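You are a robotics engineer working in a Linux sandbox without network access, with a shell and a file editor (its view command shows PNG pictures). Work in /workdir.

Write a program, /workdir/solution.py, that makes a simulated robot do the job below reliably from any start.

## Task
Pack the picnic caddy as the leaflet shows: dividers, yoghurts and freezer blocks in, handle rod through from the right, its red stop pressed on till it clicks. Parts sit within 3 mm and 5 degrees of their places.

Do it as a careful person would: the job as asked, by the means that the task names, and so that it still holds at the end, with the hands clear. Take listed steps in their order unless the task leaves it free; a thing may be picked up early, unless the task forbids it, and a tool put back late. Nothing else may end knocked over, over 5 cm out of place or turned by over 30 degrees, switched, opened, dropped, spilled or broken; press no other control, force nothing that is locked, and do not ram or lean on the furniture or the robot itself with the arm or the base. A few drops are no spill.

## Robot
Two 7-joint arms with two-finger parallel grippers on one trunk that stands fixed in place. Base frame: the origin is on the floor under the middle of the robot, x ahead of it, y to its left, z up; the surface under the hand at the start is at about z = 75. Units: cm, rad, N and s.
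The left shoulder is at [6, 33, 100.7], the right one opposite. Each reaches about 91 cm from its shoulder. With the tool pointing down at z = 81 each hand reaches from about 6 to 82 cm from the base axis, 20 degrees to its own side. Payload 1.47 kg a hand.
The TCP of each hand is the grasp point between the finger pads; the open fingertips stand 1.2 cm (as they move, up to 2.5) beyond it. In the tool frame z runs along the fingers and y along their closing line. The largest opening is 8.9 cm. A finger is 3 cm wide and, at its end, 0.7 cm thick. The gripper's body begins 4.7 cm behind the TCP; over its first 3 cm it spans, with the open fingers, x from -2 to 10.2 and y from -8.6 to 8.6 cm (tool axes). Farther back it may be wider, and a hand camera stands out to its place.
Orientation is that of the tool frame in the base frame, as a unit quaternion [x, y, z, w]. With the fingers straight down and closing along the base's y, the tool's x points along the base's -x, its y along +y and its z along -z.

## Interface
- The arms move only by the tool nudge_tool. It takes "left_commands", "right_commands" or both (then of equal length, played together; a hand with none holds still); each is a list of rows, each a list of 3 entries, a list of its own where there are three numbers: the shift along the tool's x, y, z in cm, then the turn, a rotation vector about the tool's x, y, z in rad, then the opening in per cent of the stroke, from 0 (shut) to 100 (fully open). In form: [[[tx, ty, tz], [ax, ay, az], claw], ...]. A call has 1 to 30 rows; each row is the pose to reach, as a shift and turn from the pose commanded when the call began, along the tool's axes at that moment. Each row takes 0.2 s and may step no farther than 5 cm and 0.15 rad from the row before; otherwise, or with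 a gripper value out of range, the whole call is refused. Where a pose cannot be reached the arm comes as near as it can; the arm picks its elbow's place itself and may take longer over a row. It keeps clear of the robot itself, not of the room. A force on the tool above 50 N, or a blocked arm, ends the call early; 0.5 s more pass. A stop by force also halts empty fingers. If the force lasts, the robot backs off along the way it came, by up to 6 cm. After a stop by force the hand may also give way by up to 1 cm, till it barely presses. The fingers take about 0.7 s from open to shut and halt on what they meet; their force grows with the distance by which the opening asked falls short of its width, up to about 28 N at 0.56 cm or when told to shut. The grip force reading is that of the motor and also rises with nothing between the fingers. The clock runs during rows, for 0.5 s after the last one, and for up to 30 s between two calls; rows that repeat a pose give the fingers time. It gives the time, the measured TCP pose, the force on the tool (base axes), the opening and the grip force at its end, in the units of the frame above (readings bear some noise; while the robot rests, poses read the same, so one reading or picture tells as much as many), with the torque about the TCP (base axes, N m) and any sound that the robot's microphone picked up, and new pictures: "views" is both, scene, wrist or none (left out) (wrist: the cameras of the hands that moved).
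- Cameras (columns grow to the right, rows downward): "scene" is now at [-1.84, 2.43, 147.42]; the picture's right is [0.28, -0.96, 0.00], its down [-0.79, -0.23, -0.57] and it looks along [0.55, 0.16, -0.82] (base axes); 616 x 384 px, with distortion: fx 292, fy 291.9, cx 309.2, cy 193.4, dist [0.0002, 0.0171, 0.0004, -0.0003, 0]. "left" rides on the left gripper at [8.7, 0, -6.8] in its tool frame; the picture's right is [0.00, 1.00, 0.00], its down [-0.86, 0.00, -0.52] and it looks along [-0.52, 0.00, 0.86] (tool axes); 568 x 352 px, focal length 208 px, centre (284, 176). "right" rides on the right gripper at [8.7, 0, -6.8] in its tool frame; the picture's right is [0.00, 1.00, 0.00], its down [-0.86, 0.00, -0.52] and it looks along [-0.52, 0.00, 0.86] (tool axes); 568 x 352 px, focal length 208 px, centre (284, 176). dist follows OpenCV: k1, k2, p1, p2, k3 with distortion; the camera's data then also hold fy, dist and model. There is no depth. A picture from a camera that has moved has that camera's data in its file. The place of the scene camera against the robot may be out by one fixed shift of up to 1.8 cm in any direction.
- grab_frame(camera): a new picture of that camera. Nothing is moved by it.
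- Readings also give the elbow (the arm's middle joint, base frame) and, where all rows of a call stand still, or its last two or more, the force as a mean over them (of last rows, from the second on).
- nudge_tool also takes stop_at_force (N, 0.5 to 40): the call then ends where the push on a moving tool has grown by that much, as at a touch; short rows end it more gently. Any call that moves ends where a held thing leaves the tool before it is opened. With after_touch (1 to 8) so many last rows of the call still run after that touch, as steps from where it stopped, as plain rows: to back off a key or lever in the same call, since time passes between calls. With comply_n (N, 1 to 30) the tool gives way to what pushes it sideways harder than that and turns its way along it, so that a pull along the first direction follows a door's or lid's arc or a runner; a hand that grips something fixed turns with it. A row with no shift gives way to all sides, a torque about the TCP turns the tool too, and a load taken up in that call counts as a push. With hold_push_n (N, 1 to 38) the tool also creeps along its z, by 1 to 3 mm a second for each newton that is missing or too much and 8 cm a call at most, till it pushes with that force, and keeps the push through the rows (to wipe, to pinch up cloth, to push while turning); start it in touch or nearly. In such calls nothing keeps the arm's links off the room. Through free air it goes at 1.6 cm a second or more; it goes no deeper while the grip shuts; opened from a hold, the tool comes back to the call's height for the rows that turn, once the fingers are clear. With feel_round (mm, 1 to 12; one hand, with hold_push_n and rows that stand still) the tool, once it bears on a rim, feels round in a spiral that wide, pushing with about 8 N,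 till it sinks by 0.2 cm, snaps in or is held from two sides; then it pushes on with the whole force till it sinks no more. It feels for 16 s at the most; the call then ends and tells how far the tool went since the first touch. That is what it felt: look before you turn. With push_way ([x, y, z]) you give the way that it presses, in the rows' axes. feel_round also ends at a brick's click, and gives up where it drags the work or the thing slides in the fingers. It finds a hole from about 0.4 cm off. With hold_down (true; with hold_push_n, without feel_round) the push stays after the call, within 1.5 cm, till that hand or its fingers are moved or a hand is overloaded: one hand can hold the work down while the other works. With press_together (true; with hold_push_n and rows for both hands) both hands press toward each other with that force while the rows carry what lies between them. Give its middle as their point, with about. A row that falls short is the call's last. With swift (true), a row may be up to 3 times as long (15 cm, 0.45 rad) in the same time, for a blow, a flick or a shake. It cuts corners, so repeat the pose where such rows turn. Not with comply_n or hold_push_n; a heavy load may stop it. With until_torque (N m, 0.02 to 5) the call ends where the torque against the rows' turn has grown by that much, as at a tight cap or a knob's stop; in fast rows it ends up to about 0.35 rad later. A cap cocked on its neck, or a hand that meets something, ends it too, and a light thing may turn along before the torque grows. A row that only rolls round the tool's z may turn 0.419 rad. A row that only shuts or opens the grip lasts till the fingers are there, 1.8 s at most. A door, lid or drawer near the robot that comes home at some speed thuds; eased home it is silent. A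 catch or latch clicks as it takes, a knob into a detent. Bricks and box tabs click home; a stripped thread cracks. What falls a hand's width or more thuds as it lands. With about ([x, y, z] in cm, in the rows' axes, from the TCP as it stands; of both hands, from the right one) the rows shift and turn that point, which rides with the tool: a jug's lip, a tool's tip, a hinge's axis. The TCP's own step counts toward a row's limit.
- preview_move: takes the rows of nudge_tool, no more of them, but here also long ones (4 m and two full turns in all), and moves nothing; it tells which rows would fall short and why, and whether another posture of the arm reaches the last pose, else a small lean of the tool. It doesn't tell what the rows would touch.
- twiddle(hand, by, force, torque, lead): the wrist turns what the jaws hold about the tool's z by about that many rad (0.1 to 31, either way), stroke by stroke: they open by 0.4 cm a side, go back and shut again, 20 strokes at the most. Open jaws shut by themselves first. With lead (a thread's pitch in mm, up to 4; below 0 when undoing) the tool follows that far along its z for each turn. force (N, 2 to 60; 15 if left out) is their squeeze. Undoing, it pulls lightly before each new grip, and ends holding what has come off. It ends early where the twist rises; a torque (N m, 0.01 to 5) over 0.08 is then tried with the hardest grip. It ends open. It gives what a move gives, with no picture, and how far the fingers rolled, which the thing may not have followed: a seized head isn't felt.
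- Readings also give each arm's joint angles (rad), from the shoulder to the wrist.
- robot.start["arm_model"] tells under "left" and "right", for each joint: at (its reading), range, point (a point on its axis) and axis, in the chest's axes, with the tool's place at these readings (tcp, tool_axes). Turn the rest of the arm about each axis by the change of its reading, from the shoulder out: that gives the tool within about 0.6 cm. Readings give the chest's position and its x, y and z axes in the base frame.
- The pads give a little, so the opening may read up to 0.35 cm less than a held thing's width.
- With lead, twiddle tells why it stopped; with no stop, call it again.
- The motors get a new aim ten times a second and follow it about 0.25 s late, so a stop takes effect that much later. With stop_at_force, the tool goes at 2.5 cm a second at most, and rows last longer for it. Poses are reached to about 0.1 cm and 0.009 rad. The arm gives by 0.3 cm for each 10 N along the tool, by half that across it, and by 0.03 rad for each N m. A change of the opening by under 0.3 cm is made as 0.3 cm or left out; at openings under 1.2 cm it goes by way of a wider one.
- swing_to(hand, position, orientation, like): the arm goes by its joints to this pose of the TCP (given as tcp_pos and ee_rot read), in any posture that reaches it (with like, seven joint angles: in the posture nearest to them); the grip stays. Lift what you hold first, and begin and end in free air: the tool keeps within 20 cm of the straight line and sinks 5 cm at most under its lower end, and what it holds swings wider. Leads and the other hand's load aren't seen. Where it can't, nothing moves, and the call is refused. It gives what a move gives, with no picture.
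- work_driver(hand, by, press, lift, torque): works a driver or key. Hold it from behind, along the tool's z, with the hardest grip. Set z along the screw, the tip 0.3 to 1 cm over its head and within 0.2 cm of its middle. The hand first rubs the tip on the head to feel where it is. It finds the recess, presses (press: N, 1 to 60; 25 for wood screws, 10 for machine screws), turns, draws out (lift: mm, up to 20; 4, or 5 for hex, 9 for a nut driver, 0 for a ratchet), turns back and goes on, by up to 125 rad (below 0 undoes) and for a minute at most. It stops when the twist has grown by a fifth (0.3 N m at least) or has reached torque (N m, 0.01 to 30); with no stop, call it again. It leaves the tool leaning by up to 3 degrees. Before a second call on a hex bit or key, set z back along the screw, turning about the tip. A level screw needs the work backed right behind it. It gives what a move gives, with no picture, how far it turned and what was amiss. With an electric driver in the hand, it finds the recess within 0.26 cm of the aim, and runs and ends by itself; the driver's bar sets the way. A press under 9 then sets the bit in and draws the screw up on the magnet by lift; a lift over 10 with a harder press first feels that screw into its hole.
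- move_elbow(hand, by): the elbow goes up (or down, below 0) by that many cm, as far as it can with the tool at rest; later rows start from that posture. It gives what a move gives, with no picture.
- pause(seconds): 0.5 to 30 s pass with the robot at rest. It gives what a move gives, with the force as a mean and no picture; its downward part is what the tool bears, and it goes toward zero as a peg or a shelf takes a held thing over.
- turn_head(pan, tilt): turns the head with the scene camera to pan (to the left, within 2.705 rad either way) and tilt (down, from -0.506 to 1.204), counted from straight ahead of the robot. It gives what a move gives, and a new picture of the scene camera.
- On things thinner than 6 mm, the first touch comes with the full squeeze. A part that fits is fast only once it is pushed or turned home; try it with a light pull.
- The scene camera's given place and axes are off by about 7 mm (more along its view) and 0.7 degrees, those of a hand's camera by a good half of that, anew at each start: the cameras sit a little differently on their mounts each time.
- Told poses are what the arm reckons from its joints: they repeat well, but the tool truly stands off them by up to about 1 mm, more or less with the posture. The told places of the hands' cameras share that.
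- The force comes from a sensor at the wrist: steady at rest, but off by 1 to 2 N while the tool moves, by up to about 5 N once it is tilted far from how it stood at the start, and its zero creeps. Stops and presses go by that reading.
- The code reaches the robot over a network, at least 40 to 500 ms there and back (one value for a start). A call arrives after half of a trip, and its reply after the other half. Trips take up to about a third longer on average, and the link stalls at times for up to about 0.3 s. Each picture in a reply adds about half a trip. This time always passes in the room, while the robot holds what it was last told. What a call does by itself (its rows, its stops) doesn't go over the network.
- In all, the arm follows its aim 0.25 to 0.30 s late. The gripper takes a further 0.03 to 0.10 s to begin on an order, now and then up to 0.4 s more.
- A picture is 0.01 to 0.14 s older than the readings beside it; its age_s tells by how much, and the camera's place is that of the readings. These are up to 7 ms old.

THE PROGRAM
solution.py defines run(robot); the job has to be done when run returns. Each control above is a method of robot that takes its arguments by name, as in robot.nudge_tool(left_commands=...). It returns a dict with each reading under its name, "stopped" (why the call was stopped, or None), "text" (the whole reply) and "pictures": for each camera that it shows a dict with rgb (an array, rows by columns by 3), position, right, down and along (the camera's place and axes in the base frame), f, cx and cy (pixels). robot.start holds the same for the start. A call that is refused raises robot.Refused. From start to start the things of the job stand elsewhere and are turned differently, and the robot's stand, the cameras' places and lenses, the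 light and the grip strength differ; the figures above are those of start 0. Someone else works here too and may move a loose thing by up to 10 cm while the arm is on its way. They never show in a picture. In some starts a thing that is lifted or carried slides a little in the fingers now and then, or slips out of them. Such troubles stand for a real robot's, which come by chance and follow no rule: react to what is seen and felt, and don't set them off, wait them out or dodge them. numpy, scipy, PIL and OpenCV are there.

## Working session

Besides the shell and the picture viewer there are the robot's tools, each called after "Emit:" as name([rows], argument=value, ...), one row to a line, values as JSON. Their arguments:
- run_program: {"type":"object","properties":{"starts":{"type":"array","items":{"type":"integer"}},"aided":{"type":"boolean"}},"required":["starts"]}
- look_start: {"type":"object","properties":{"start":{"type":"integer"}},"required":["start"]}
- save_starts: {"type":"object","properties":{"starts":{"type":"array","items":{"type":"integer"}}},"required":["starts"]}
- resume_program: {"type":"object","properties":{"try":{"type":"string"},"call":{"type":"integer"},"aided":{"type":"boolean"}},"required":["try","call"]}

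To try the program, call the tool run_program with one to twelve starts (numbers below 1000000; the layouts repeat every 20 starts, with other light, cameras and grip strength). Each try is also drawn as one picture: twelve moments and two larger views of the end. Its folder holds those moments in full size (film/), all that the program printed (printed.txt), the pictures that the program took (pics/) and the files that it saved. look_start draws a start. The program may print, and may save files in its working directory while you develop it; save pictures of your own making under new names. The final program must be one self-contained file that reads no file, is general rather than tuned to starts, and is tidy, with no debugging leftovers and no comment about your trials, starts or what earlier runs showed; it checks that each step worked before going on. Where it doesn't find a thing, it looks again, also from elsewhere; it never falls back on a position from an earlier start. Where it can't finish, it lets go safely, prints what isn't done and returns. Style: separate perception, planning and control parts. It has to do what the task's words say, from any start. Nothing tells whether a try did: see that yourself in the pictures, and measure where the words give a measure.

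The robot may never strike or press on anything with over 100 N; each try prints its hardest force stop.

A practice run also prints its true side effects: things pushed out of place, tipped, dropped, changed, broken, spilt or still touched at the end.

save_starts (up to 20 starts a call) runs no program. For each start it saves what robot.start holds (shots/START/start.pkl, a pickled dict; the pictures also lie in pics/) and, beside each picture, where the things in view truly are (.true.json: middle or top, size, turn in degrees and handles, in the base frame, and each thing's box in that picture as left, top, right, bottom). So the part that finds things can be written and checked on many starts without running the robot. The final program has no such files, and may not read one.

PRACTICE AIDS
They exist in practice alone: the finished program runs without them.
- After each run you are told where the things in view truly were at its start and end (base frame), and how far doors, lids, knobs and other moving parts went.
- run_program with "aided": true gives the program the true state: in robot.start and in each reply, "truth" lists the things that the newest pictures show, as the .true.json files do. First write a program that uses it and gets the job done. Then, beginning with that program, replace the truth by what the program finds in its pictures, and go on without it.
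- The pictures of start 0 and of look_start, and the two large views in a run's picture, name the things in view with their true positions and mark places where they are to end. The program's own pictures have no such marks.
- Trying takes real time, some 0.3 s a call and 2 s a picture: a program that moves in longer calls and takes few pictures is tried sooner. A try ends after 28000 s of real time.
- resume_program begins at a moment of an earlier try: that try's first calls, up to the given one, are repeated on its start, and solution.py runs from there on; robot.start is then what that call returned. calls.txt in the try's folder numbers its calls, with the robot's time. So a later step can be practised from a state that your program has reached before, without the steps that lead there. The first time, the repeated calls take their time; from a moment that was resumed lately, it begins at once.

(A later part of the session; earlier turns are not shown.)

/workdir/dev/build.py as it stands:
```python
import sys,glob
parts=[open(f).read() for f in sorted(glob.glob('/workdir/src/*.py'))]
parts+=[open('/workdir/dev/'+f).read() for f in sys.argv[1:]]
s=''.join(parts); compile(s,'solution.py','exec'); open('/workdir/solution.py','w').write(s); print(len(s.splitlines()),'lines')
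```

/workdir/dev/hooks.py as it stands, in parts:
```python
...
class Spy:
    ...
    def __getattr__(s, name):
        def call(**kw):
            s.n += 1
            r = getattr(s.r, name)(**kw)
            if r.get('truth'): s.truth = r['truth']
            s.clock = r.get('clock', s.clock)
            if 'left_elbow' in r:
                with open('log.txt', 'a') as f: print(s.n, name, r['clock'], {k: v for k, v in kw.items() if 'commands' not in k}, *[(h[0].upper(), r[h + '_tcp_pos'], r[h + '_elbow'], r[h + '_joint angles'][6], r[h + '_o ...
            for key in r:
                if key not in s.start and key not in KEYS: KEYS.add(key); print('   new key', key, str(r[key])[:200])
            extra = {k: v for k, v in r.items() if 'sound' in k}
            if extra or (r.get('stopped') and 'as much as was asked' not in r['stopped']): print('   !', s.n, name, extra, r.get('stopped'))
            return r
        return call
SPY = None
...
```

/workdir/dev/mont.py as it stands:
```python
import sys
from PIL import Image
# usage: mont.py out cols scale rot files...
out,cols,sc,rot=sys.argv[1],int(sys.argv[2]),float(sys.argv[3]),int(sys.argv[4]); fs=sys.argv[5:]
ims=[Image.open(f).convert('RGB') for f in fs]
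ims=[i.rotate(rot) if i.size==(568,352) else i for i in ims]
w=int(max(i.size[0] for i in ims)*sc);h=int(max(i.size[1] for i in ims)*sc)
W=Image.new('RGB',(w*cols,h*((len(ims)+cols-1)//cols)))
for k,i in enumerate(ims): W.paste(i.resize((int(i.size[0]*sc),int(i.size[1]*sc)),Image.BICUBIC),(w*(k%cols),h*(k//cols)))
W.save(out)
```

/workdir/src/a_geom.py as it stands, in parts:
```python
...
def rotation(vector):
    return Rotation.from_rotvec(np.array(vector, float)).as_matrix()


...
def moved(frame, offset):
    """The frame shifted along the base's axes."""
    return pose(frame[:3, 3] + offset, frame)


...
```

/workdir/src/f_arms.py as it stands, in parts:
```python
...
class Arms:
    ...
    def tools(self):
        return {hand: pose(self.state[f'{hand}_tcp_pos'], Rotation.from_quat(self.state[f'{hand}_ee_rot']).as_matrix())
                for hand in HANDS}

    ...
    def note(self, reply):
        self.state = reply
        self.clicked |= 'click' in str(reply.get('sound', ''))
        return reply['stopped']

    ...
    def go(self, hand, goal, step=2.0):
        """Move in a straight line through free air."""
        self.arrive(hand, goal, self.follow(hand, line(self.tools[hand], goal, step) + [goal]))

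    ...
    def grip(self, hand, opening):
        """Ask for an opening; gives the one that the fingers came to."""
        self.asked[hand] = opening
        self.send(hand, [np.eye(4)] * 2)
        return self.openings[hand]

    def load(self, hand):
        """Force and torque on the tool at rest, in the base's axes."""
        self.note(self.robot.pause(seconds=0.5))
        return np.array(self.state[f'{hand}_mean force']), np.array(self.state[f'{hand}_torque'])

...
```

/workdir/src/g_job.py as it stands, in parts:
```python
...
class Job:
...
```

```bash
cd /workdir/runs/009_start14; cut -c1-220 printed.txt | head -42; cut -c1-170 log.txt | head -48; python ../../dev/mont.py ../../m0.png 3 0.55 0 $(ls o*.jpg | tail -14 | sed -n '1p;2p;5p;6p;7p;8p;11p;12p;14p')
```

```text
   new key left joints allow a turn about the tool's z of [4.014, -2.094]
[39.879  7.301 75.006] -90.56534001158248
short divider [ 0.02  0.   -0.  ] 0.95
short divider [-0.01  0.   -0.  ] 0.75
short divider [ 0.01 -0.    0.  ] 0.91
long divider [ 0.   -0.01  0.  ] 0.78
freezer block [-0.07  0.01  0.  ] 1.0
freezer block [-0.    0.09 -0.  ] 0.89
grape yoghurt [ 0.35 -0.03  0.01] 0.78
grape yoghurt [-0.4   0.16  0.01] 0.7
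grape yoghurt [0.04 0.12 0.  ] 0.81
orange yoghurt [0.03 0.29 0.01] 0.75
orange yoghurt [0.07 0.13 0.01] 0.74
orange yoghurt [-0.34 -0.22  0.01] 0.98
   new key right joints allow a turn about the tool's z of [5.411, -3.316]
  arms gap right 3.2
 regrip False 1.36 (array([-0.86,  0.66,  0.33]), array([0.01, 0.  , 0.  ]))
  arms gap right 3.6
  align rod [ 2.53 -0.01  0.05] [2.57 0.17 0.3 ] 0.91 0.99
  align rod [-0.06  0.07 -0.03] [0.07 0.13 0.09] 0.9 0.99
  align rod [ 0.02 -0.12  0.04] [0.03 0.19 0.1 ] 0.93 0.98
  align rod [0.   0.   0.01] [0.01 0.09 0.06] 0.89 0.98
 hole 1 False (array([-0.04,  0.35,  0.33]), array([-0.1 , -0.03,  0.01]))
  align rod [-0.03  0.06  0.05] [0.03 0.1  0.07] 0.93 0.99
 on False (array([-0.18,  0.12,  3.04]), array([-0.03,  0.03,  0.01]))
 regrip False 1.36 (array([-0.8 ,  0.79,  0.43]), array([-0.07,  0.01, -0.07]))
  arms gap right 2.9
  align rod [ 1.86  0.07 -0.02] [1.88 0.15 0.11] 0.9 0.97
  align rod [ 0.03 -0.02  0.  ] [0.05 0.09 0.13] 0.96 0.97
  align rod [-0.04  0.01 -0.06] [0.05 0.01 0.08] 0.92 0.98
   new key stopped in row 18 (left hand) the force on the tool changed by as much as was asked; the commanded pose now lies on the row's line, as far along as the tool got
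 hole 2 True (array([-0.1 ,  0.95,  0.19]), array([-0.1 , -0.01,  0.  ]))
[[-0.001 -0.001  1.     0.191]
 [-0.002  1.     0.001  0.001]
 [-1.    -0.002 -0.001 13.979]
 [ 0.     0.     0.     1.   ]] 0.9436201780415431
73 619.2
  align stop [-1.57 -0.05  0.03] [1.59 0.06 0.05] 0.89 0.97
  align stop [-0.06  0.04  0.01] [0.11 0.05 0.06] 1.0 0.97
   new key stopped in row 14 (right hand) the force on the tool changed by as much as was asked; the commanded pose now lies on the row's line, as far along as the tool got
 back True [ 0.049  0.032 -0.002] (array([-0.14, -0.03,  0.3 ]), array([-0.07, -0.05,  0.  ]))
  align stop [-1.02  0.07  0.01] [1.08 0.08 0.05] 1.0 0.94
1 nudge_tool 500.7 {} ('L', [40.01, 8.98, 98.98], [5.51, 32.89, 130.5], 0.942, 5.07, [-0.2, 0.6, 0.1])
3 nudge_tool 502.5 {} ('L', [40.0, 8.97, 98.98], [5.51, 32.89, 130.5], 0.942, 3.0, [-0.3, 0.5, 0.0])
4 nudge_tool 506.2 {} ('L', [25.38, 41.56, 81.97], [-10.19, 30.62, 125.61], 1.384, 3.0, [-0.1, 0.6, 0.1])
6 nudge_tool 507.5 {} ('L', [25.48, 41.49, 80.9], [-8.8, 30.99, 126.4], 1.381, 3.0, [-0.4, 0.6, 0.2])
7 nudge_tool 509.4 {'stop_at_force': 8} ('L', [25.42, 41.53, 78.33], [-4.91, 31.98, 128.4], 1.37, 3.0, [0.0, 0.9, 0.4])
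8 nudge_tool 510.6 {} ('L', [25.45, 41.54, 78.31], [-4.91, 31.98, 128.4], 1.37, 1.36, [-0.3, 0.8, 0.4])
9 nudge_tool 512.3 {} ('L', [25.43, 41.55, 80.78], [-8.6, 31.0, 126.61], 1.365, 1.36, [-0.1, 0.6, -0.3])
10 nudge_tool 515.8 {} ('L', [36.01, 9.54, 96.23], [1.4, 32.48, 130.12], 2.14, 1.36, [-0.1, 0.8, -0.2])
11 nudge_tool 517.2 {} ('R', [40.11, -31.85, 104.1], [-2.39, -34.1, 129.2], -1.023, 3.28, [-0.1, 0.3, 0.0])
12 nudge_tool 520.8 {} ('R', [37.76, -15.87, 101.17], [-2.3, -30.09, 129.18], 0.806, 3.28, [0.1, 0.3, 0.0])
13 nudge_tool 523.6 {} ('R', [36.14, -5.31, 99.3], [0.01, -27.2, 129.3], 2.047, 3.28, [0.0, 0.4, 0.1])
16 nudge_tool 525.2 {} ('R', [36.14, -5.22, 98.35], [0.0, -27.29, 129.29], 2.035, 3.28, [0.1, 0.5, 0.2])
17 nudge_tool 527.0 {'stop_at_force': 6} ('R', [36.28, -5.23, 96.0], [0.71, -27.3, 129.4], 2.053, 3.28, [0.2, 0.6, 0.3])
18 nudge_tool 528.3 {} ('R', [36.25, -5.22, 95.98], [0.6, -27.29, 129.41], 2.056, 1.36, [-0.7, 0.7, 0.3])
19 pause 529.4 {'seconds': 0.5}
20 nudge_tool 530.7 {} ('L', [36.05, 9.56, 96.23], [1.39, 32.49, 130.11], 2.138, 3.24, [-0.4, 0.6, 0.1])
21 nudge_tool 531.9 {} ('L', [36.04, 9.54, 100.26], [0.61, 32.79, 130.02], 2.133, 3.24, [-0.1, 0.7, 0.0])
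22 nudge_tool 535.0 {} ('R', [39.42, -31.63, 90.12], [0.09, -28.1, 129.52], 1.454, 1.36, [-0.1, 0.5, 0.2])
23 nudge_tool 538.7 {} ('L', [34.84, 4.65, 100.4], [1.11, 34.89, 130.01], 0.794, 3.24, [-0.4, 0.5, 0.0])
24 nudge_tool 542.0 {} ('L', [33.67, -0.35, 100.57], [2.69, 35.51, 130.2], -0.513, 3.24, [-0.2, 0.8, -0.1])
25 nudge_tool 546.1 {} ('L', [32.26, -6.05, 100.9], [4.81, 34.0, 130.39], -1.988, 3.24, [-0.3, 1.0, 0.4])
28 nudge_tool 548.5 {} ('R', [39.64, -29.14, 89.89], [0.1, -28.21, 129.49], 1.489, 1.36, [-0.1, 0.5, 0.7])
31 nudge_tool 550.6 {} ('R', [39.53, -29.23, 89.9], [0.01, -28.3, 129.49], 1.47, 1.36, [-0.3, 0.3, 0.4])
34 nudge_tool 552.6 {} ('R', [39.64, -29.2, 89.87], [0.31, -28.3, 129.48], 1.477, 1.36, [0.0, 0.3, 0.4])
37 nudge_tool 558.7 {'stop_at_force': 4} ('R', [39.69, -25.58, 89.99], [0.11, -28.2, 129.49], 1.573, 1.36, [0.0, 0.3, 0.3])
38 pause 559.8 {'seconds': 0.5}
41 nudge_tool 564.5 {} ('L', [33.85, 0.86, 99.94], [2.4, 36.31, 130.1], -0.714, 3.24, [-0.5, 0.6, 0.1])
42 nudge_tool 567.8 {} ('L', [35.31, 7.83, 98.99], [-0.7, 35.71, 129.6], 0.56, 3.24, [-0.3, 0.7, 0.3])
43 nudge_tool 571.8 {} ('L', [36.97, 15.15, 97.95], [-1.09, 32.81, 129.61], 1.969, 3.24, [-0.3, 0.7, 0.3])
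44 nudge_tool 578.5 {'stop_at_force': 9} ('R', [39.74, -10.95, 89.9], [4.5, -28.7, 130.1], 1.984, 1.36, [0.3, 0.1, 0.5])
45 nudge_tool 580.6 {'stop_at_force': 9} ('R', [39.79, -7.47, 89.91], [6.69, -28.99, 130.21], 2.112, 1.36, [-0.6, -1.2, 3.3])
46 pause 581.7 {'seconds': 0.5}
47 nudge_tool 582.8 {} ('L', [36.96, 15.26, 97.95], [-1.09, 32.81, 129.61], 1.965, 3.24, [-0.1, 0.7, 0.3])
48 nudge_tool 584.6 {} ('L', [40.04, 11.67, 93.34], [4.5, 31.3, 130.39], 2.054, 3.24, [-0.3, 0.8, 0.3])
51 nudge_tool 586.2 {} ('L', [39.8, 11.7, 92.51], [4.63, 31.29, 130.4], 2.047, 3.24, [-0.1, 0.7, 0.4])
52 nudge_tool 588.1 {'stop_at_force': 6} ('L', [39.87, 11.68, 90.1], [5.81, 31.1, 130.39], 2.066, 3.24, [-0.1, 0.6, 0.3])
53 nudge_tool 589.5 {} ('L', [39.86, 11.67, 90.11], [5.7, 31.09, 130.4], 2.065, 1.36, [-0.7, 0.7, 0.5])
54 pause 590.6 {'seconds': 0.5}
55 nudge_tool 592.0 {} ('R', [39.77, -7.48, 89.87], [6.78, -29.0, 130.2], 2.117, 3.24, [0.1, 0.4, 0.4])
56 nudge_tool 593.2 {} ('R', [39.79, -7.51, 93.92], [4.49, -28.61, 130.09], 2.07, 3.24, [0.0, 0.3, 0.2])
57 nudge_tool 597.0 {} ('R', [36.55, -5.44, 95.64], [-1.9, -30.9, 129.29], 0.609, 3.24, [0.1, 0.2, 0.3])
58 nudge_tool 600.4 {} ('R', [33.32, -3.26, 97.35], [-4.31, -36.28, 128.4], -0.611, 3.24, [0.0, 0.1, 0.2])
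59 nudge_tool 605.0 {} ('R', [29.05, -0.58, 99.66], [-4.31, -41.8, 127.19], -1.965, 3.24, [0.1, 0.2, 0.3])
62 nudge_tool 607.4 {} ('L', [39.87, 13.51, 90.13], [4.91, 31.39, 130.4], 2.011, 1.36, [0.6, 0.8, 0.4])
65 nudge_tool 609.7 {} ('L', [39.93, 13.6, 89.96], [5.0, 31.4, 130.4], 1.988, 1.36, [0.2, 0.8, 0.3])
68 nudge_tool 615.2 {'stop_at_force': 5} ('L', [39.99, 16.09, 90.07], [3.9, 31.7, 130.41], 1.925, 1.36, [-0.1, 0.8, 0.2])
69 pause 616.3 {'seconds': 0.5}
70 nudge_tool 617.5 {} ('L', [39.99, 16.08, 90.07], [3.9, 31.7, 130.41], 1.925, 2.85, [-0.1, 1.1, 0.2])
```

View /workdir/m0.png

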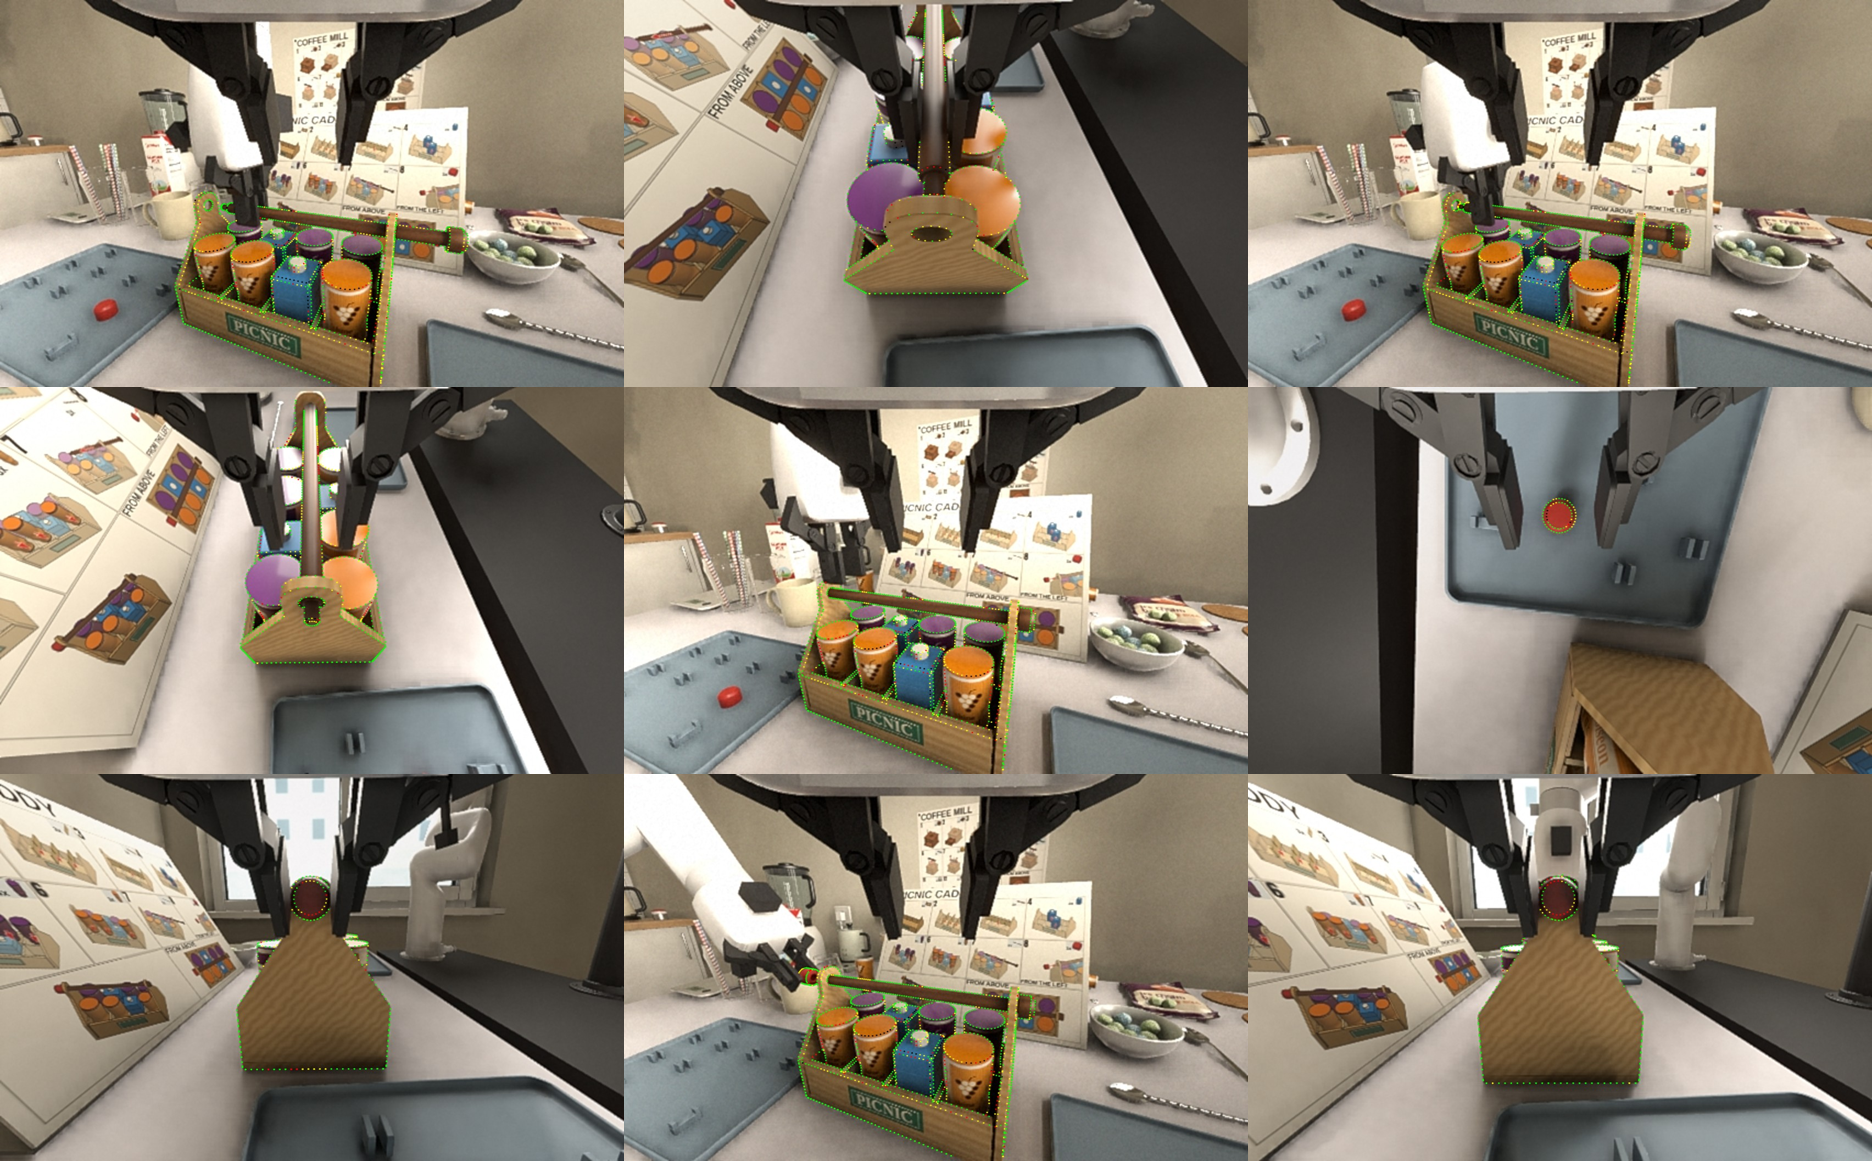

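```bash
cd /workdir; tail -34 runs/009_start14/calls.txt | head -8; tail -30 runs/009_start14/log.txt | cut -c1-150 | head -5
python - <<'E'
p='dev/hooks.py'; s=open(p).read()
a=s.index("            for key in r:"); b=s.index("            return r\n")
s=s[:a]+"""            for ln in r.get('text', '').splitlines():
                if not ln.startswith(('clock', 'left_', 'right_', 'chest', 'head', 'left joints', 'right joints')) and 'as much as was asked' not in ln and name != 'grab_frame': print('   !', s.n, name, ln[:230])
"""+s[b:]
open(p,'w').write(s)
E
cat > dev/r1.py <<'E'

def run(robot):
    global SPY
    robot = SPY = Spy(robot)
    job = Job(robot); arms = job.arms
    arms.asked = {'left': 0, 'right': 0}
    print(arms.tools['left'][:3, 3])
    way = rotation([0, 0, np.radians(-90.5)]) @ X
    def both(l, r):
        T = arms.tools
        rows = lambda h, d: [[(T[h][:3, :3].T @ way * d * k / 3).tolist(), [0, 0, 0], 0] for k in (1, 2, 3)]
        arms.note(robot.nudge_tool(left_commands=rows('left', l), right_commands=rows('right', -r)))
    for i in range(22):
        fl, fr = arms.load('left')[0] @ -way, np.array(arms.state['right_mean force']) @ way
        robot.grab_frame(camera='scene')
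        t = {x['name']: x['centre'] for x in SPY.truth}
        print(i, round(fl, 1), round(fr, 1), arms.tools['left'][:3, 3], arms.tools['right'][1, 3], t.get('red end stop'), t.get('handle rod'), t.get('wooden picnic caddy'))
        if fl > 38: break
        both(0.25 if fl < 2 else 0.15, 0 if fl < 2 else 0.1)
    both(-0.8, -0.7)
    print(arms.load('left'))
    arms.grip('left', 4)
    T = arms.tools['left']; arms.go('left', moved(T, -way * 4))
    arms.go('right', moved(arms.tools['right'], way * 2 + 5 * Z))
    for c in ('scene', 'left'):
        robot.grab_frame(camera=c); print([x for x in SPY.truth if x['name'] in ('red end stop', 'handle rod', 'wooden picnic caddy')])
E
python dev/build.py hooks.py r1.py
```

```text
402 663.9 s nudge_tool
403 665.0 s pause
404 665.2 s grab_frame
405 666.8 s nudge_tool
406 666.9 s grab_frame
407 668.6 s nudge_tool
408 669.7 s pause
409 671.0 s nudge_tool
95 pause 665.0 {'seconds': 0.5}
97 nudge_tool 666.8 {} ('L', [40.07, 24.52, 89.58], [6.49, 34.41, 130.43], 0.815, 2.26, [-0.3, 1.1, 0.4])
99 nudge_tool 668.6 {} ('L', [40.03, 24.19, 89.59], [6.39, 34.39, 130.39], 0.819, 2.26, [-0.1, 0.8, 0.3])
100 pause 669.7 {'seconds': 0.5}
101 nudge_tool 671.0 {} ('L', [39.98, 23.96, 89.55], [6.29, 34.4, 130.4], 0.822, 2.26, [0.0, 0.9, 0.3])
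1147 lines
```

```bash
cd /workdir && ls -la . src dev runs && wc -l src/*.py dev/*.py && cat dev/r1.py dev/hooks.py
```

```text
.:
total 5700
drwxr-xr-x  8 agent agent    4096 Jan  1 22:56 .
drwxr-xr-x 22 root  root     4096 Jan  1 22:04 ..
drwxr-xr-x  2 agent agent    4096 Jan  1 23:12 dev
-rw-r--r--  1 agent agent 2648709 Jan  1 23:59 m0.png
-rw-r--r--  1 agent agent 2421465 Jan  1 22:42 m1.png
-rw-r--r--  1 agent agent  667548 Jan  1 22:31 m2.png
drwxr-xr-x  2 agent agent    4096 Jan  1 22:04 pics
drwxr-xr-x 10 agent agent    4096 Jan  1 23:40 runs
drwxr-xr-x 22 agent agent    4096 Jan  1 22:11 shots
-rw-r--r--  1 agent agent   56765 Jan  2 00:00 solution.py
drwxr-xr-x  2 agent agent    4096 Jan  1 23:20 src
drwxr-xr-x  3 agent agent    4096 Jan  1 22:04 start0
-rw-r--r--  1 agent agent     601 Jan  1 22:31 summ.py

dev:
total 80
drwxr-xr-x 2 agent agent 4096 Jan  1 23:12 .
drwxr-xr-x 8 agent agent 4096 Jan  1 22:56 ..
-rw-r--r-- 1 agent agent 2029 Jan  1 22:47 ba.py
-rw-r--r-- 1 agent agent  278 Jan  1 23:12 build.py
-rw-r--r-- 1 agent agent  176 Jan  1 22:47 he_left14.npy
-rw-r--r-- 1 agent agent  176 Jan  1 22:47 he_right14.npy
-rw-r--r-- 1 agent agent 3978 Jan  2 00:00 hooks.py
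-rw-r--r-- 1 agent agent 2839 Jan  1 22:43 lib0.py
-rw-r--r-- 1 agent agent  457 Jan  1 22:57 m14.pkl
-rw-r--r-- 1 agent agent  248 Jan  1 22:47 meas.py
-rw-r--r-- 1 agent agent  551 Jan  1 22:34 mont.py
-rw-r--r-- 1 agent agent 1327 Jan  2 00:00 r1.py
-rw-r--r-- 1 agent agent  749 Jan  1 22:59 reach.py
-rw-r--r-- 1 agent agent  998 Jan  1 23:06 reach2.py
-rw-r--r-- 1 agent agent 1462 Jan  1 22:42 rect.py
-rw-r--r-- 1 agent agent 2077 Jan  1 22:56 t1.py
-rw-r--r-- 1 agent agent 2388 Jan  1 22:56 t2.py
-rw-r--r-- 1 agent agent  622 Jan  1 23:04 t3.py
-rw-r--r-- 1 agent agent 2046 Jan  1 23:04 t4.py
-rw-r--r-- 1 agent agent 1379 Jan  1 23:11 t5.py

runs:
total 40
drwxr-xr-x 10 agent agent 4096 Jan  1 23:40 .
drwxr-xr-x  8 agent agent 4096 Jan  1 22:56 ..
drwxr-xr-x  4 agent agent 4096 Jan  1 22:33 002_start14
drwxr-xr-x  4 agent agent 4096 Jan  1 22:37 003_start14
drwxr-xr-x  4 agent agent 4096 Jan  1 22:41 004_start14
drwxr-xr-x  4 agent agent 4096 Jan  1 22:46 005_start14
drwxr-xr-x  4 agent agent 4096 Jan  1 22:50 006_start16
drwxr-xr-x  4 agent agent 4096 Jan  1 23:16 007_start14
drwxr-xr-x  4 agent agent 4096 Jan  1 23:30 008_start14
drwxr-xr-x  4 agent agent 4096 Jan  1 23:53 009_start14

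src:
total 72
drwxr-xr-x 2 agent agent  4096 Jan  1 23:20 .
drwxr-xr-x 8 agent agent  4096 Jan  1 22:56 ..
-rw-r--r-- 1 agent agent  7610 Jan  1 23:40 a_geom.py
-rw-r--r-- 1 agent agent  5322 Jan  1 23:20 b_kit.py
-rw-r--r-- 1 agent agent 10603 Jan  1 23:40 c_fit.py
-rw-r--r-- 1 agent agent  8339 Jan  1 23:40 e_plan.py
-rw-r--r-- 1 agent agent  4319 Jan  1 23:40 f_arms.py
-rw-r--r-- 1 agent agent 15267 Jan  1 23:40 g_job.py
  191 src/a_geom.py
  104 src/b_kit.py
  203 src/c_fit.py
  168 src/e_plan.py
   97 src/f_arms.py
  287 src/g_job.py
   36 dev/ba.py
    4 dev/build.py
   71 dev/hooks.py
   60 dev/lib0.py
    5 dev/meas.py
   10 dev/mont.py
   26 dev/r1.py
    9 dev/reach.py
   16 dev/reach2.py
   23 dev/rect.py
   32 dev/t1.py
   40 dev/t2.py
   13 dev/t3.py
   44 dev/t4.py
   18 dev/t5.py
 1457 total

def run(robot):
    global SPY
    robot = SPY = Spy(robot)
    job = Job(robot); arms = job.arms
    arms.asked = {'left': 0, 'right': 0}
    print(arms.tools['left'][:3, 3])
    way = rotation([0, 0, np.radians(-90.5)]) @ X
    def both(l, r):
        T = arms.tools
        rows = lambda h, d: [[(T[h][:3, :3].T @ way * d * k / 3).tolist(), [0, 0, 0], 0] for k in (1, 2, 3)]
        arms.note(robot.nudge_tool(left_commands=rows('left', l), right_commands=rows('right', -r)))
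    for i in range(22):
        fl, fr = arms.load('left')[0] @ -way, np.array(arms.state['right_mean force']) @ way
        robot.grab_frame(camera='scene')
        t = {x['name']: x['centre'] for x in SPY.truth}
        print(i, round(fl, 1), round(fr, 1), arms.tools['left'][:3, 3], arms.tools['right'][1, 3], t.get('red end stop'), t.get('handle rod'), t.get('wooden picnic caddy'))
        if fl > 38: break
        both(0.25 if fl < 2 else 0.15, 0 if fl < 2 else 0.1)
    both(-0.8, -0.7)
    print(arms.load('left'))
    arms.grip('left', 4)
    T = arms.tools['left']; arms.go('left', moved(T, -way * 4))
    arms.go('right', moved(arms.tools['right'], way * 2 + 5 * Z))
    for c in ('scene', 'left'):
        robot.grab_frame(camera=c); print([x for x in SPY.truth if x['name'] in ('red end stop', 'handle rod', 'wooden picnic caddy')])


# ---- development hooks ----
import pickle, time
np.set_printoptions(precision=3, suppress=True, linewidth=200)
KINDS = {'picnic caddy': 'caddy', 'caddy tray': 'tray', 'short divider': 'short divider', 'long divider': 'long divider', 'freezer block': 'freezer block',
         'grape yoghurt': 'grape yoghurt', 'orange yoghurt': 'orange yoghurt', 'handle rod': 'rod', 'red end stop': 'stop'}
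class Spy:
    def __init__(s, robot): s.r = robot; s.start = robot.start; s.Refused = robot.Refused; s.n = 0; s.truth = robot.start.get('truth'); s.clock = 0
    def __getattr__(s, name):
        def call(**kw):
            s.n += 1
            r = getattr(s.r, name)(**kw)
            if r.get('truth'): s.truth = r['truth']
            s.clock = r.get('clock', s.clock)
            if 'left_elbow' in r:
                with open('log.txt', 'a') as f: print(s.n, name, r['clock'], {k: v for k, v in kw.items() if 'commands' not in k}, *[(h[0].upper(), r[h + '_tcp_pos'], r[h + '_elbow'], r[h + '_joint angles'][6], r[h + '_opening'], r[h + '_wrist_force']) for h in HANDS if h + '_commands' in kw or kw.get('hand') == h], file=f)
            for ln in r.get('text', '').splitlines():
                if not ln.startswith(('clock', 'left_', 'right_', 'chest', 'head', 'left joints', 'right joints')) and 'as much as was asked' not in ln and name != 'grab_frame': print('   !', s.n, name, ln[:230])
            return r
        return call
SPY = None
KEYS = {'truth', 'left_mean force', 'right_mean force'}
_look = Job.look
def look(self, camera):
    v = _look(self, camera); v.n = SPY.n
    d = dict(cam=camera, rgb=cv2.imencode('.png', v.rgb)[1], told=v.told, focal=v.focal, centre=v.centre, tools=v.tools, openings=v.openings, truth=SPY.truth, error=v.mount.error,
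             bodies=[(b.kind, b.at(v.tools), holder(b)) for b in self.bodies if b], clock=SPY.clock)
    pickle.dump(d, open('v%03d.pkl' % v.n, 'wb'))
    return v
Job.look = look
_fit = fit
def fit(views, free, *a, **k):
    tr = _fit(views, free, *a, **k)
    for v in views:
        if not hasattr(v, 'n'): continue
        s = 2
        im = cv2.resize(v.rgb[..., ::-1], None, fx=s, fy=s, interpolation=cv2.INTER_CUBIC).copy()
        for t in tr:
            if t.view is v:
                for p, e, st in zip(t.place()[1], t.linearise()[0], t.strength):
                    c = (0, 0, 0) if st < .15 else (0, 255, 0) if abs(e) < .5 else (0, 255, 255) if abs(e) < 1 else (0, 0, 255)
                    cv2.circle(im, tuple(np.round(((p + .5) * s - .5) * 8).astype(int)), 6, c, -1, cv2.LINE_AA, 3)
        cv2.imwrite('o%03d.jpg' % v.n, im if v.name == 'scene' else im[::-1, ::-1], [1, 90])
    return tr
def from_truth(job):
    T = {}
    for t in SPY.start.get('truth') or []: T[(t['name'], tuple(t['centre']))] = t
    for cam in ('scene', 'left', 'right'):
        job.robot.grab_frame(camera=cam)
        for t in SPY.truth: T[(t['name'], tuple(t['centre']))] = t
    B = []
    for t in T.values():
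        k = [v for n, v in KINDS.items() if n in t['name']]
        if k and k[0] != 'tray':
            c = list(t['centre'])
            if k[0] == 'caddy': c[2] = 75
            B.append(Body(k[0], flat(*c, t['yaw']) if k[0] != 'rod' else flat(*c, t['yaw'] - 15.5) @ turn(Y, 90)))
    job.caddy = [b for b in B if b.kind == 'caddy'][0]
    job.parts = [b for b in B if b.kind != 'caddy']
    return B
def trays_from_start(job, s):
    import json
    T = json.load(open(f'/workdir/shots/{s % 20}/pics/000_scene.true.json'))['things']
    L = [t for t in T if 'long div' in t['name']][0]; I = [t for t in T if 'sealed' in t['name'] or 'freezer' in t['name']]
    job.trays = [Body('tray', flat(*L['centre'][:2], 75, L['yaw']) @ shift(y=-8)), Body('tray', flat(*np.mean([t['centre'][:2] for t in I], 0), 75, I[0]['yaw']))]

def seat(job):
    for p in job.parts:
        rel = inverse(job.caddy.pose) @ p.pose
        if abs(rel[0, 3]) < 11 and abs(rel[1, 3]) < 5: p.pose, p.carrier = rel, job.caddy
```

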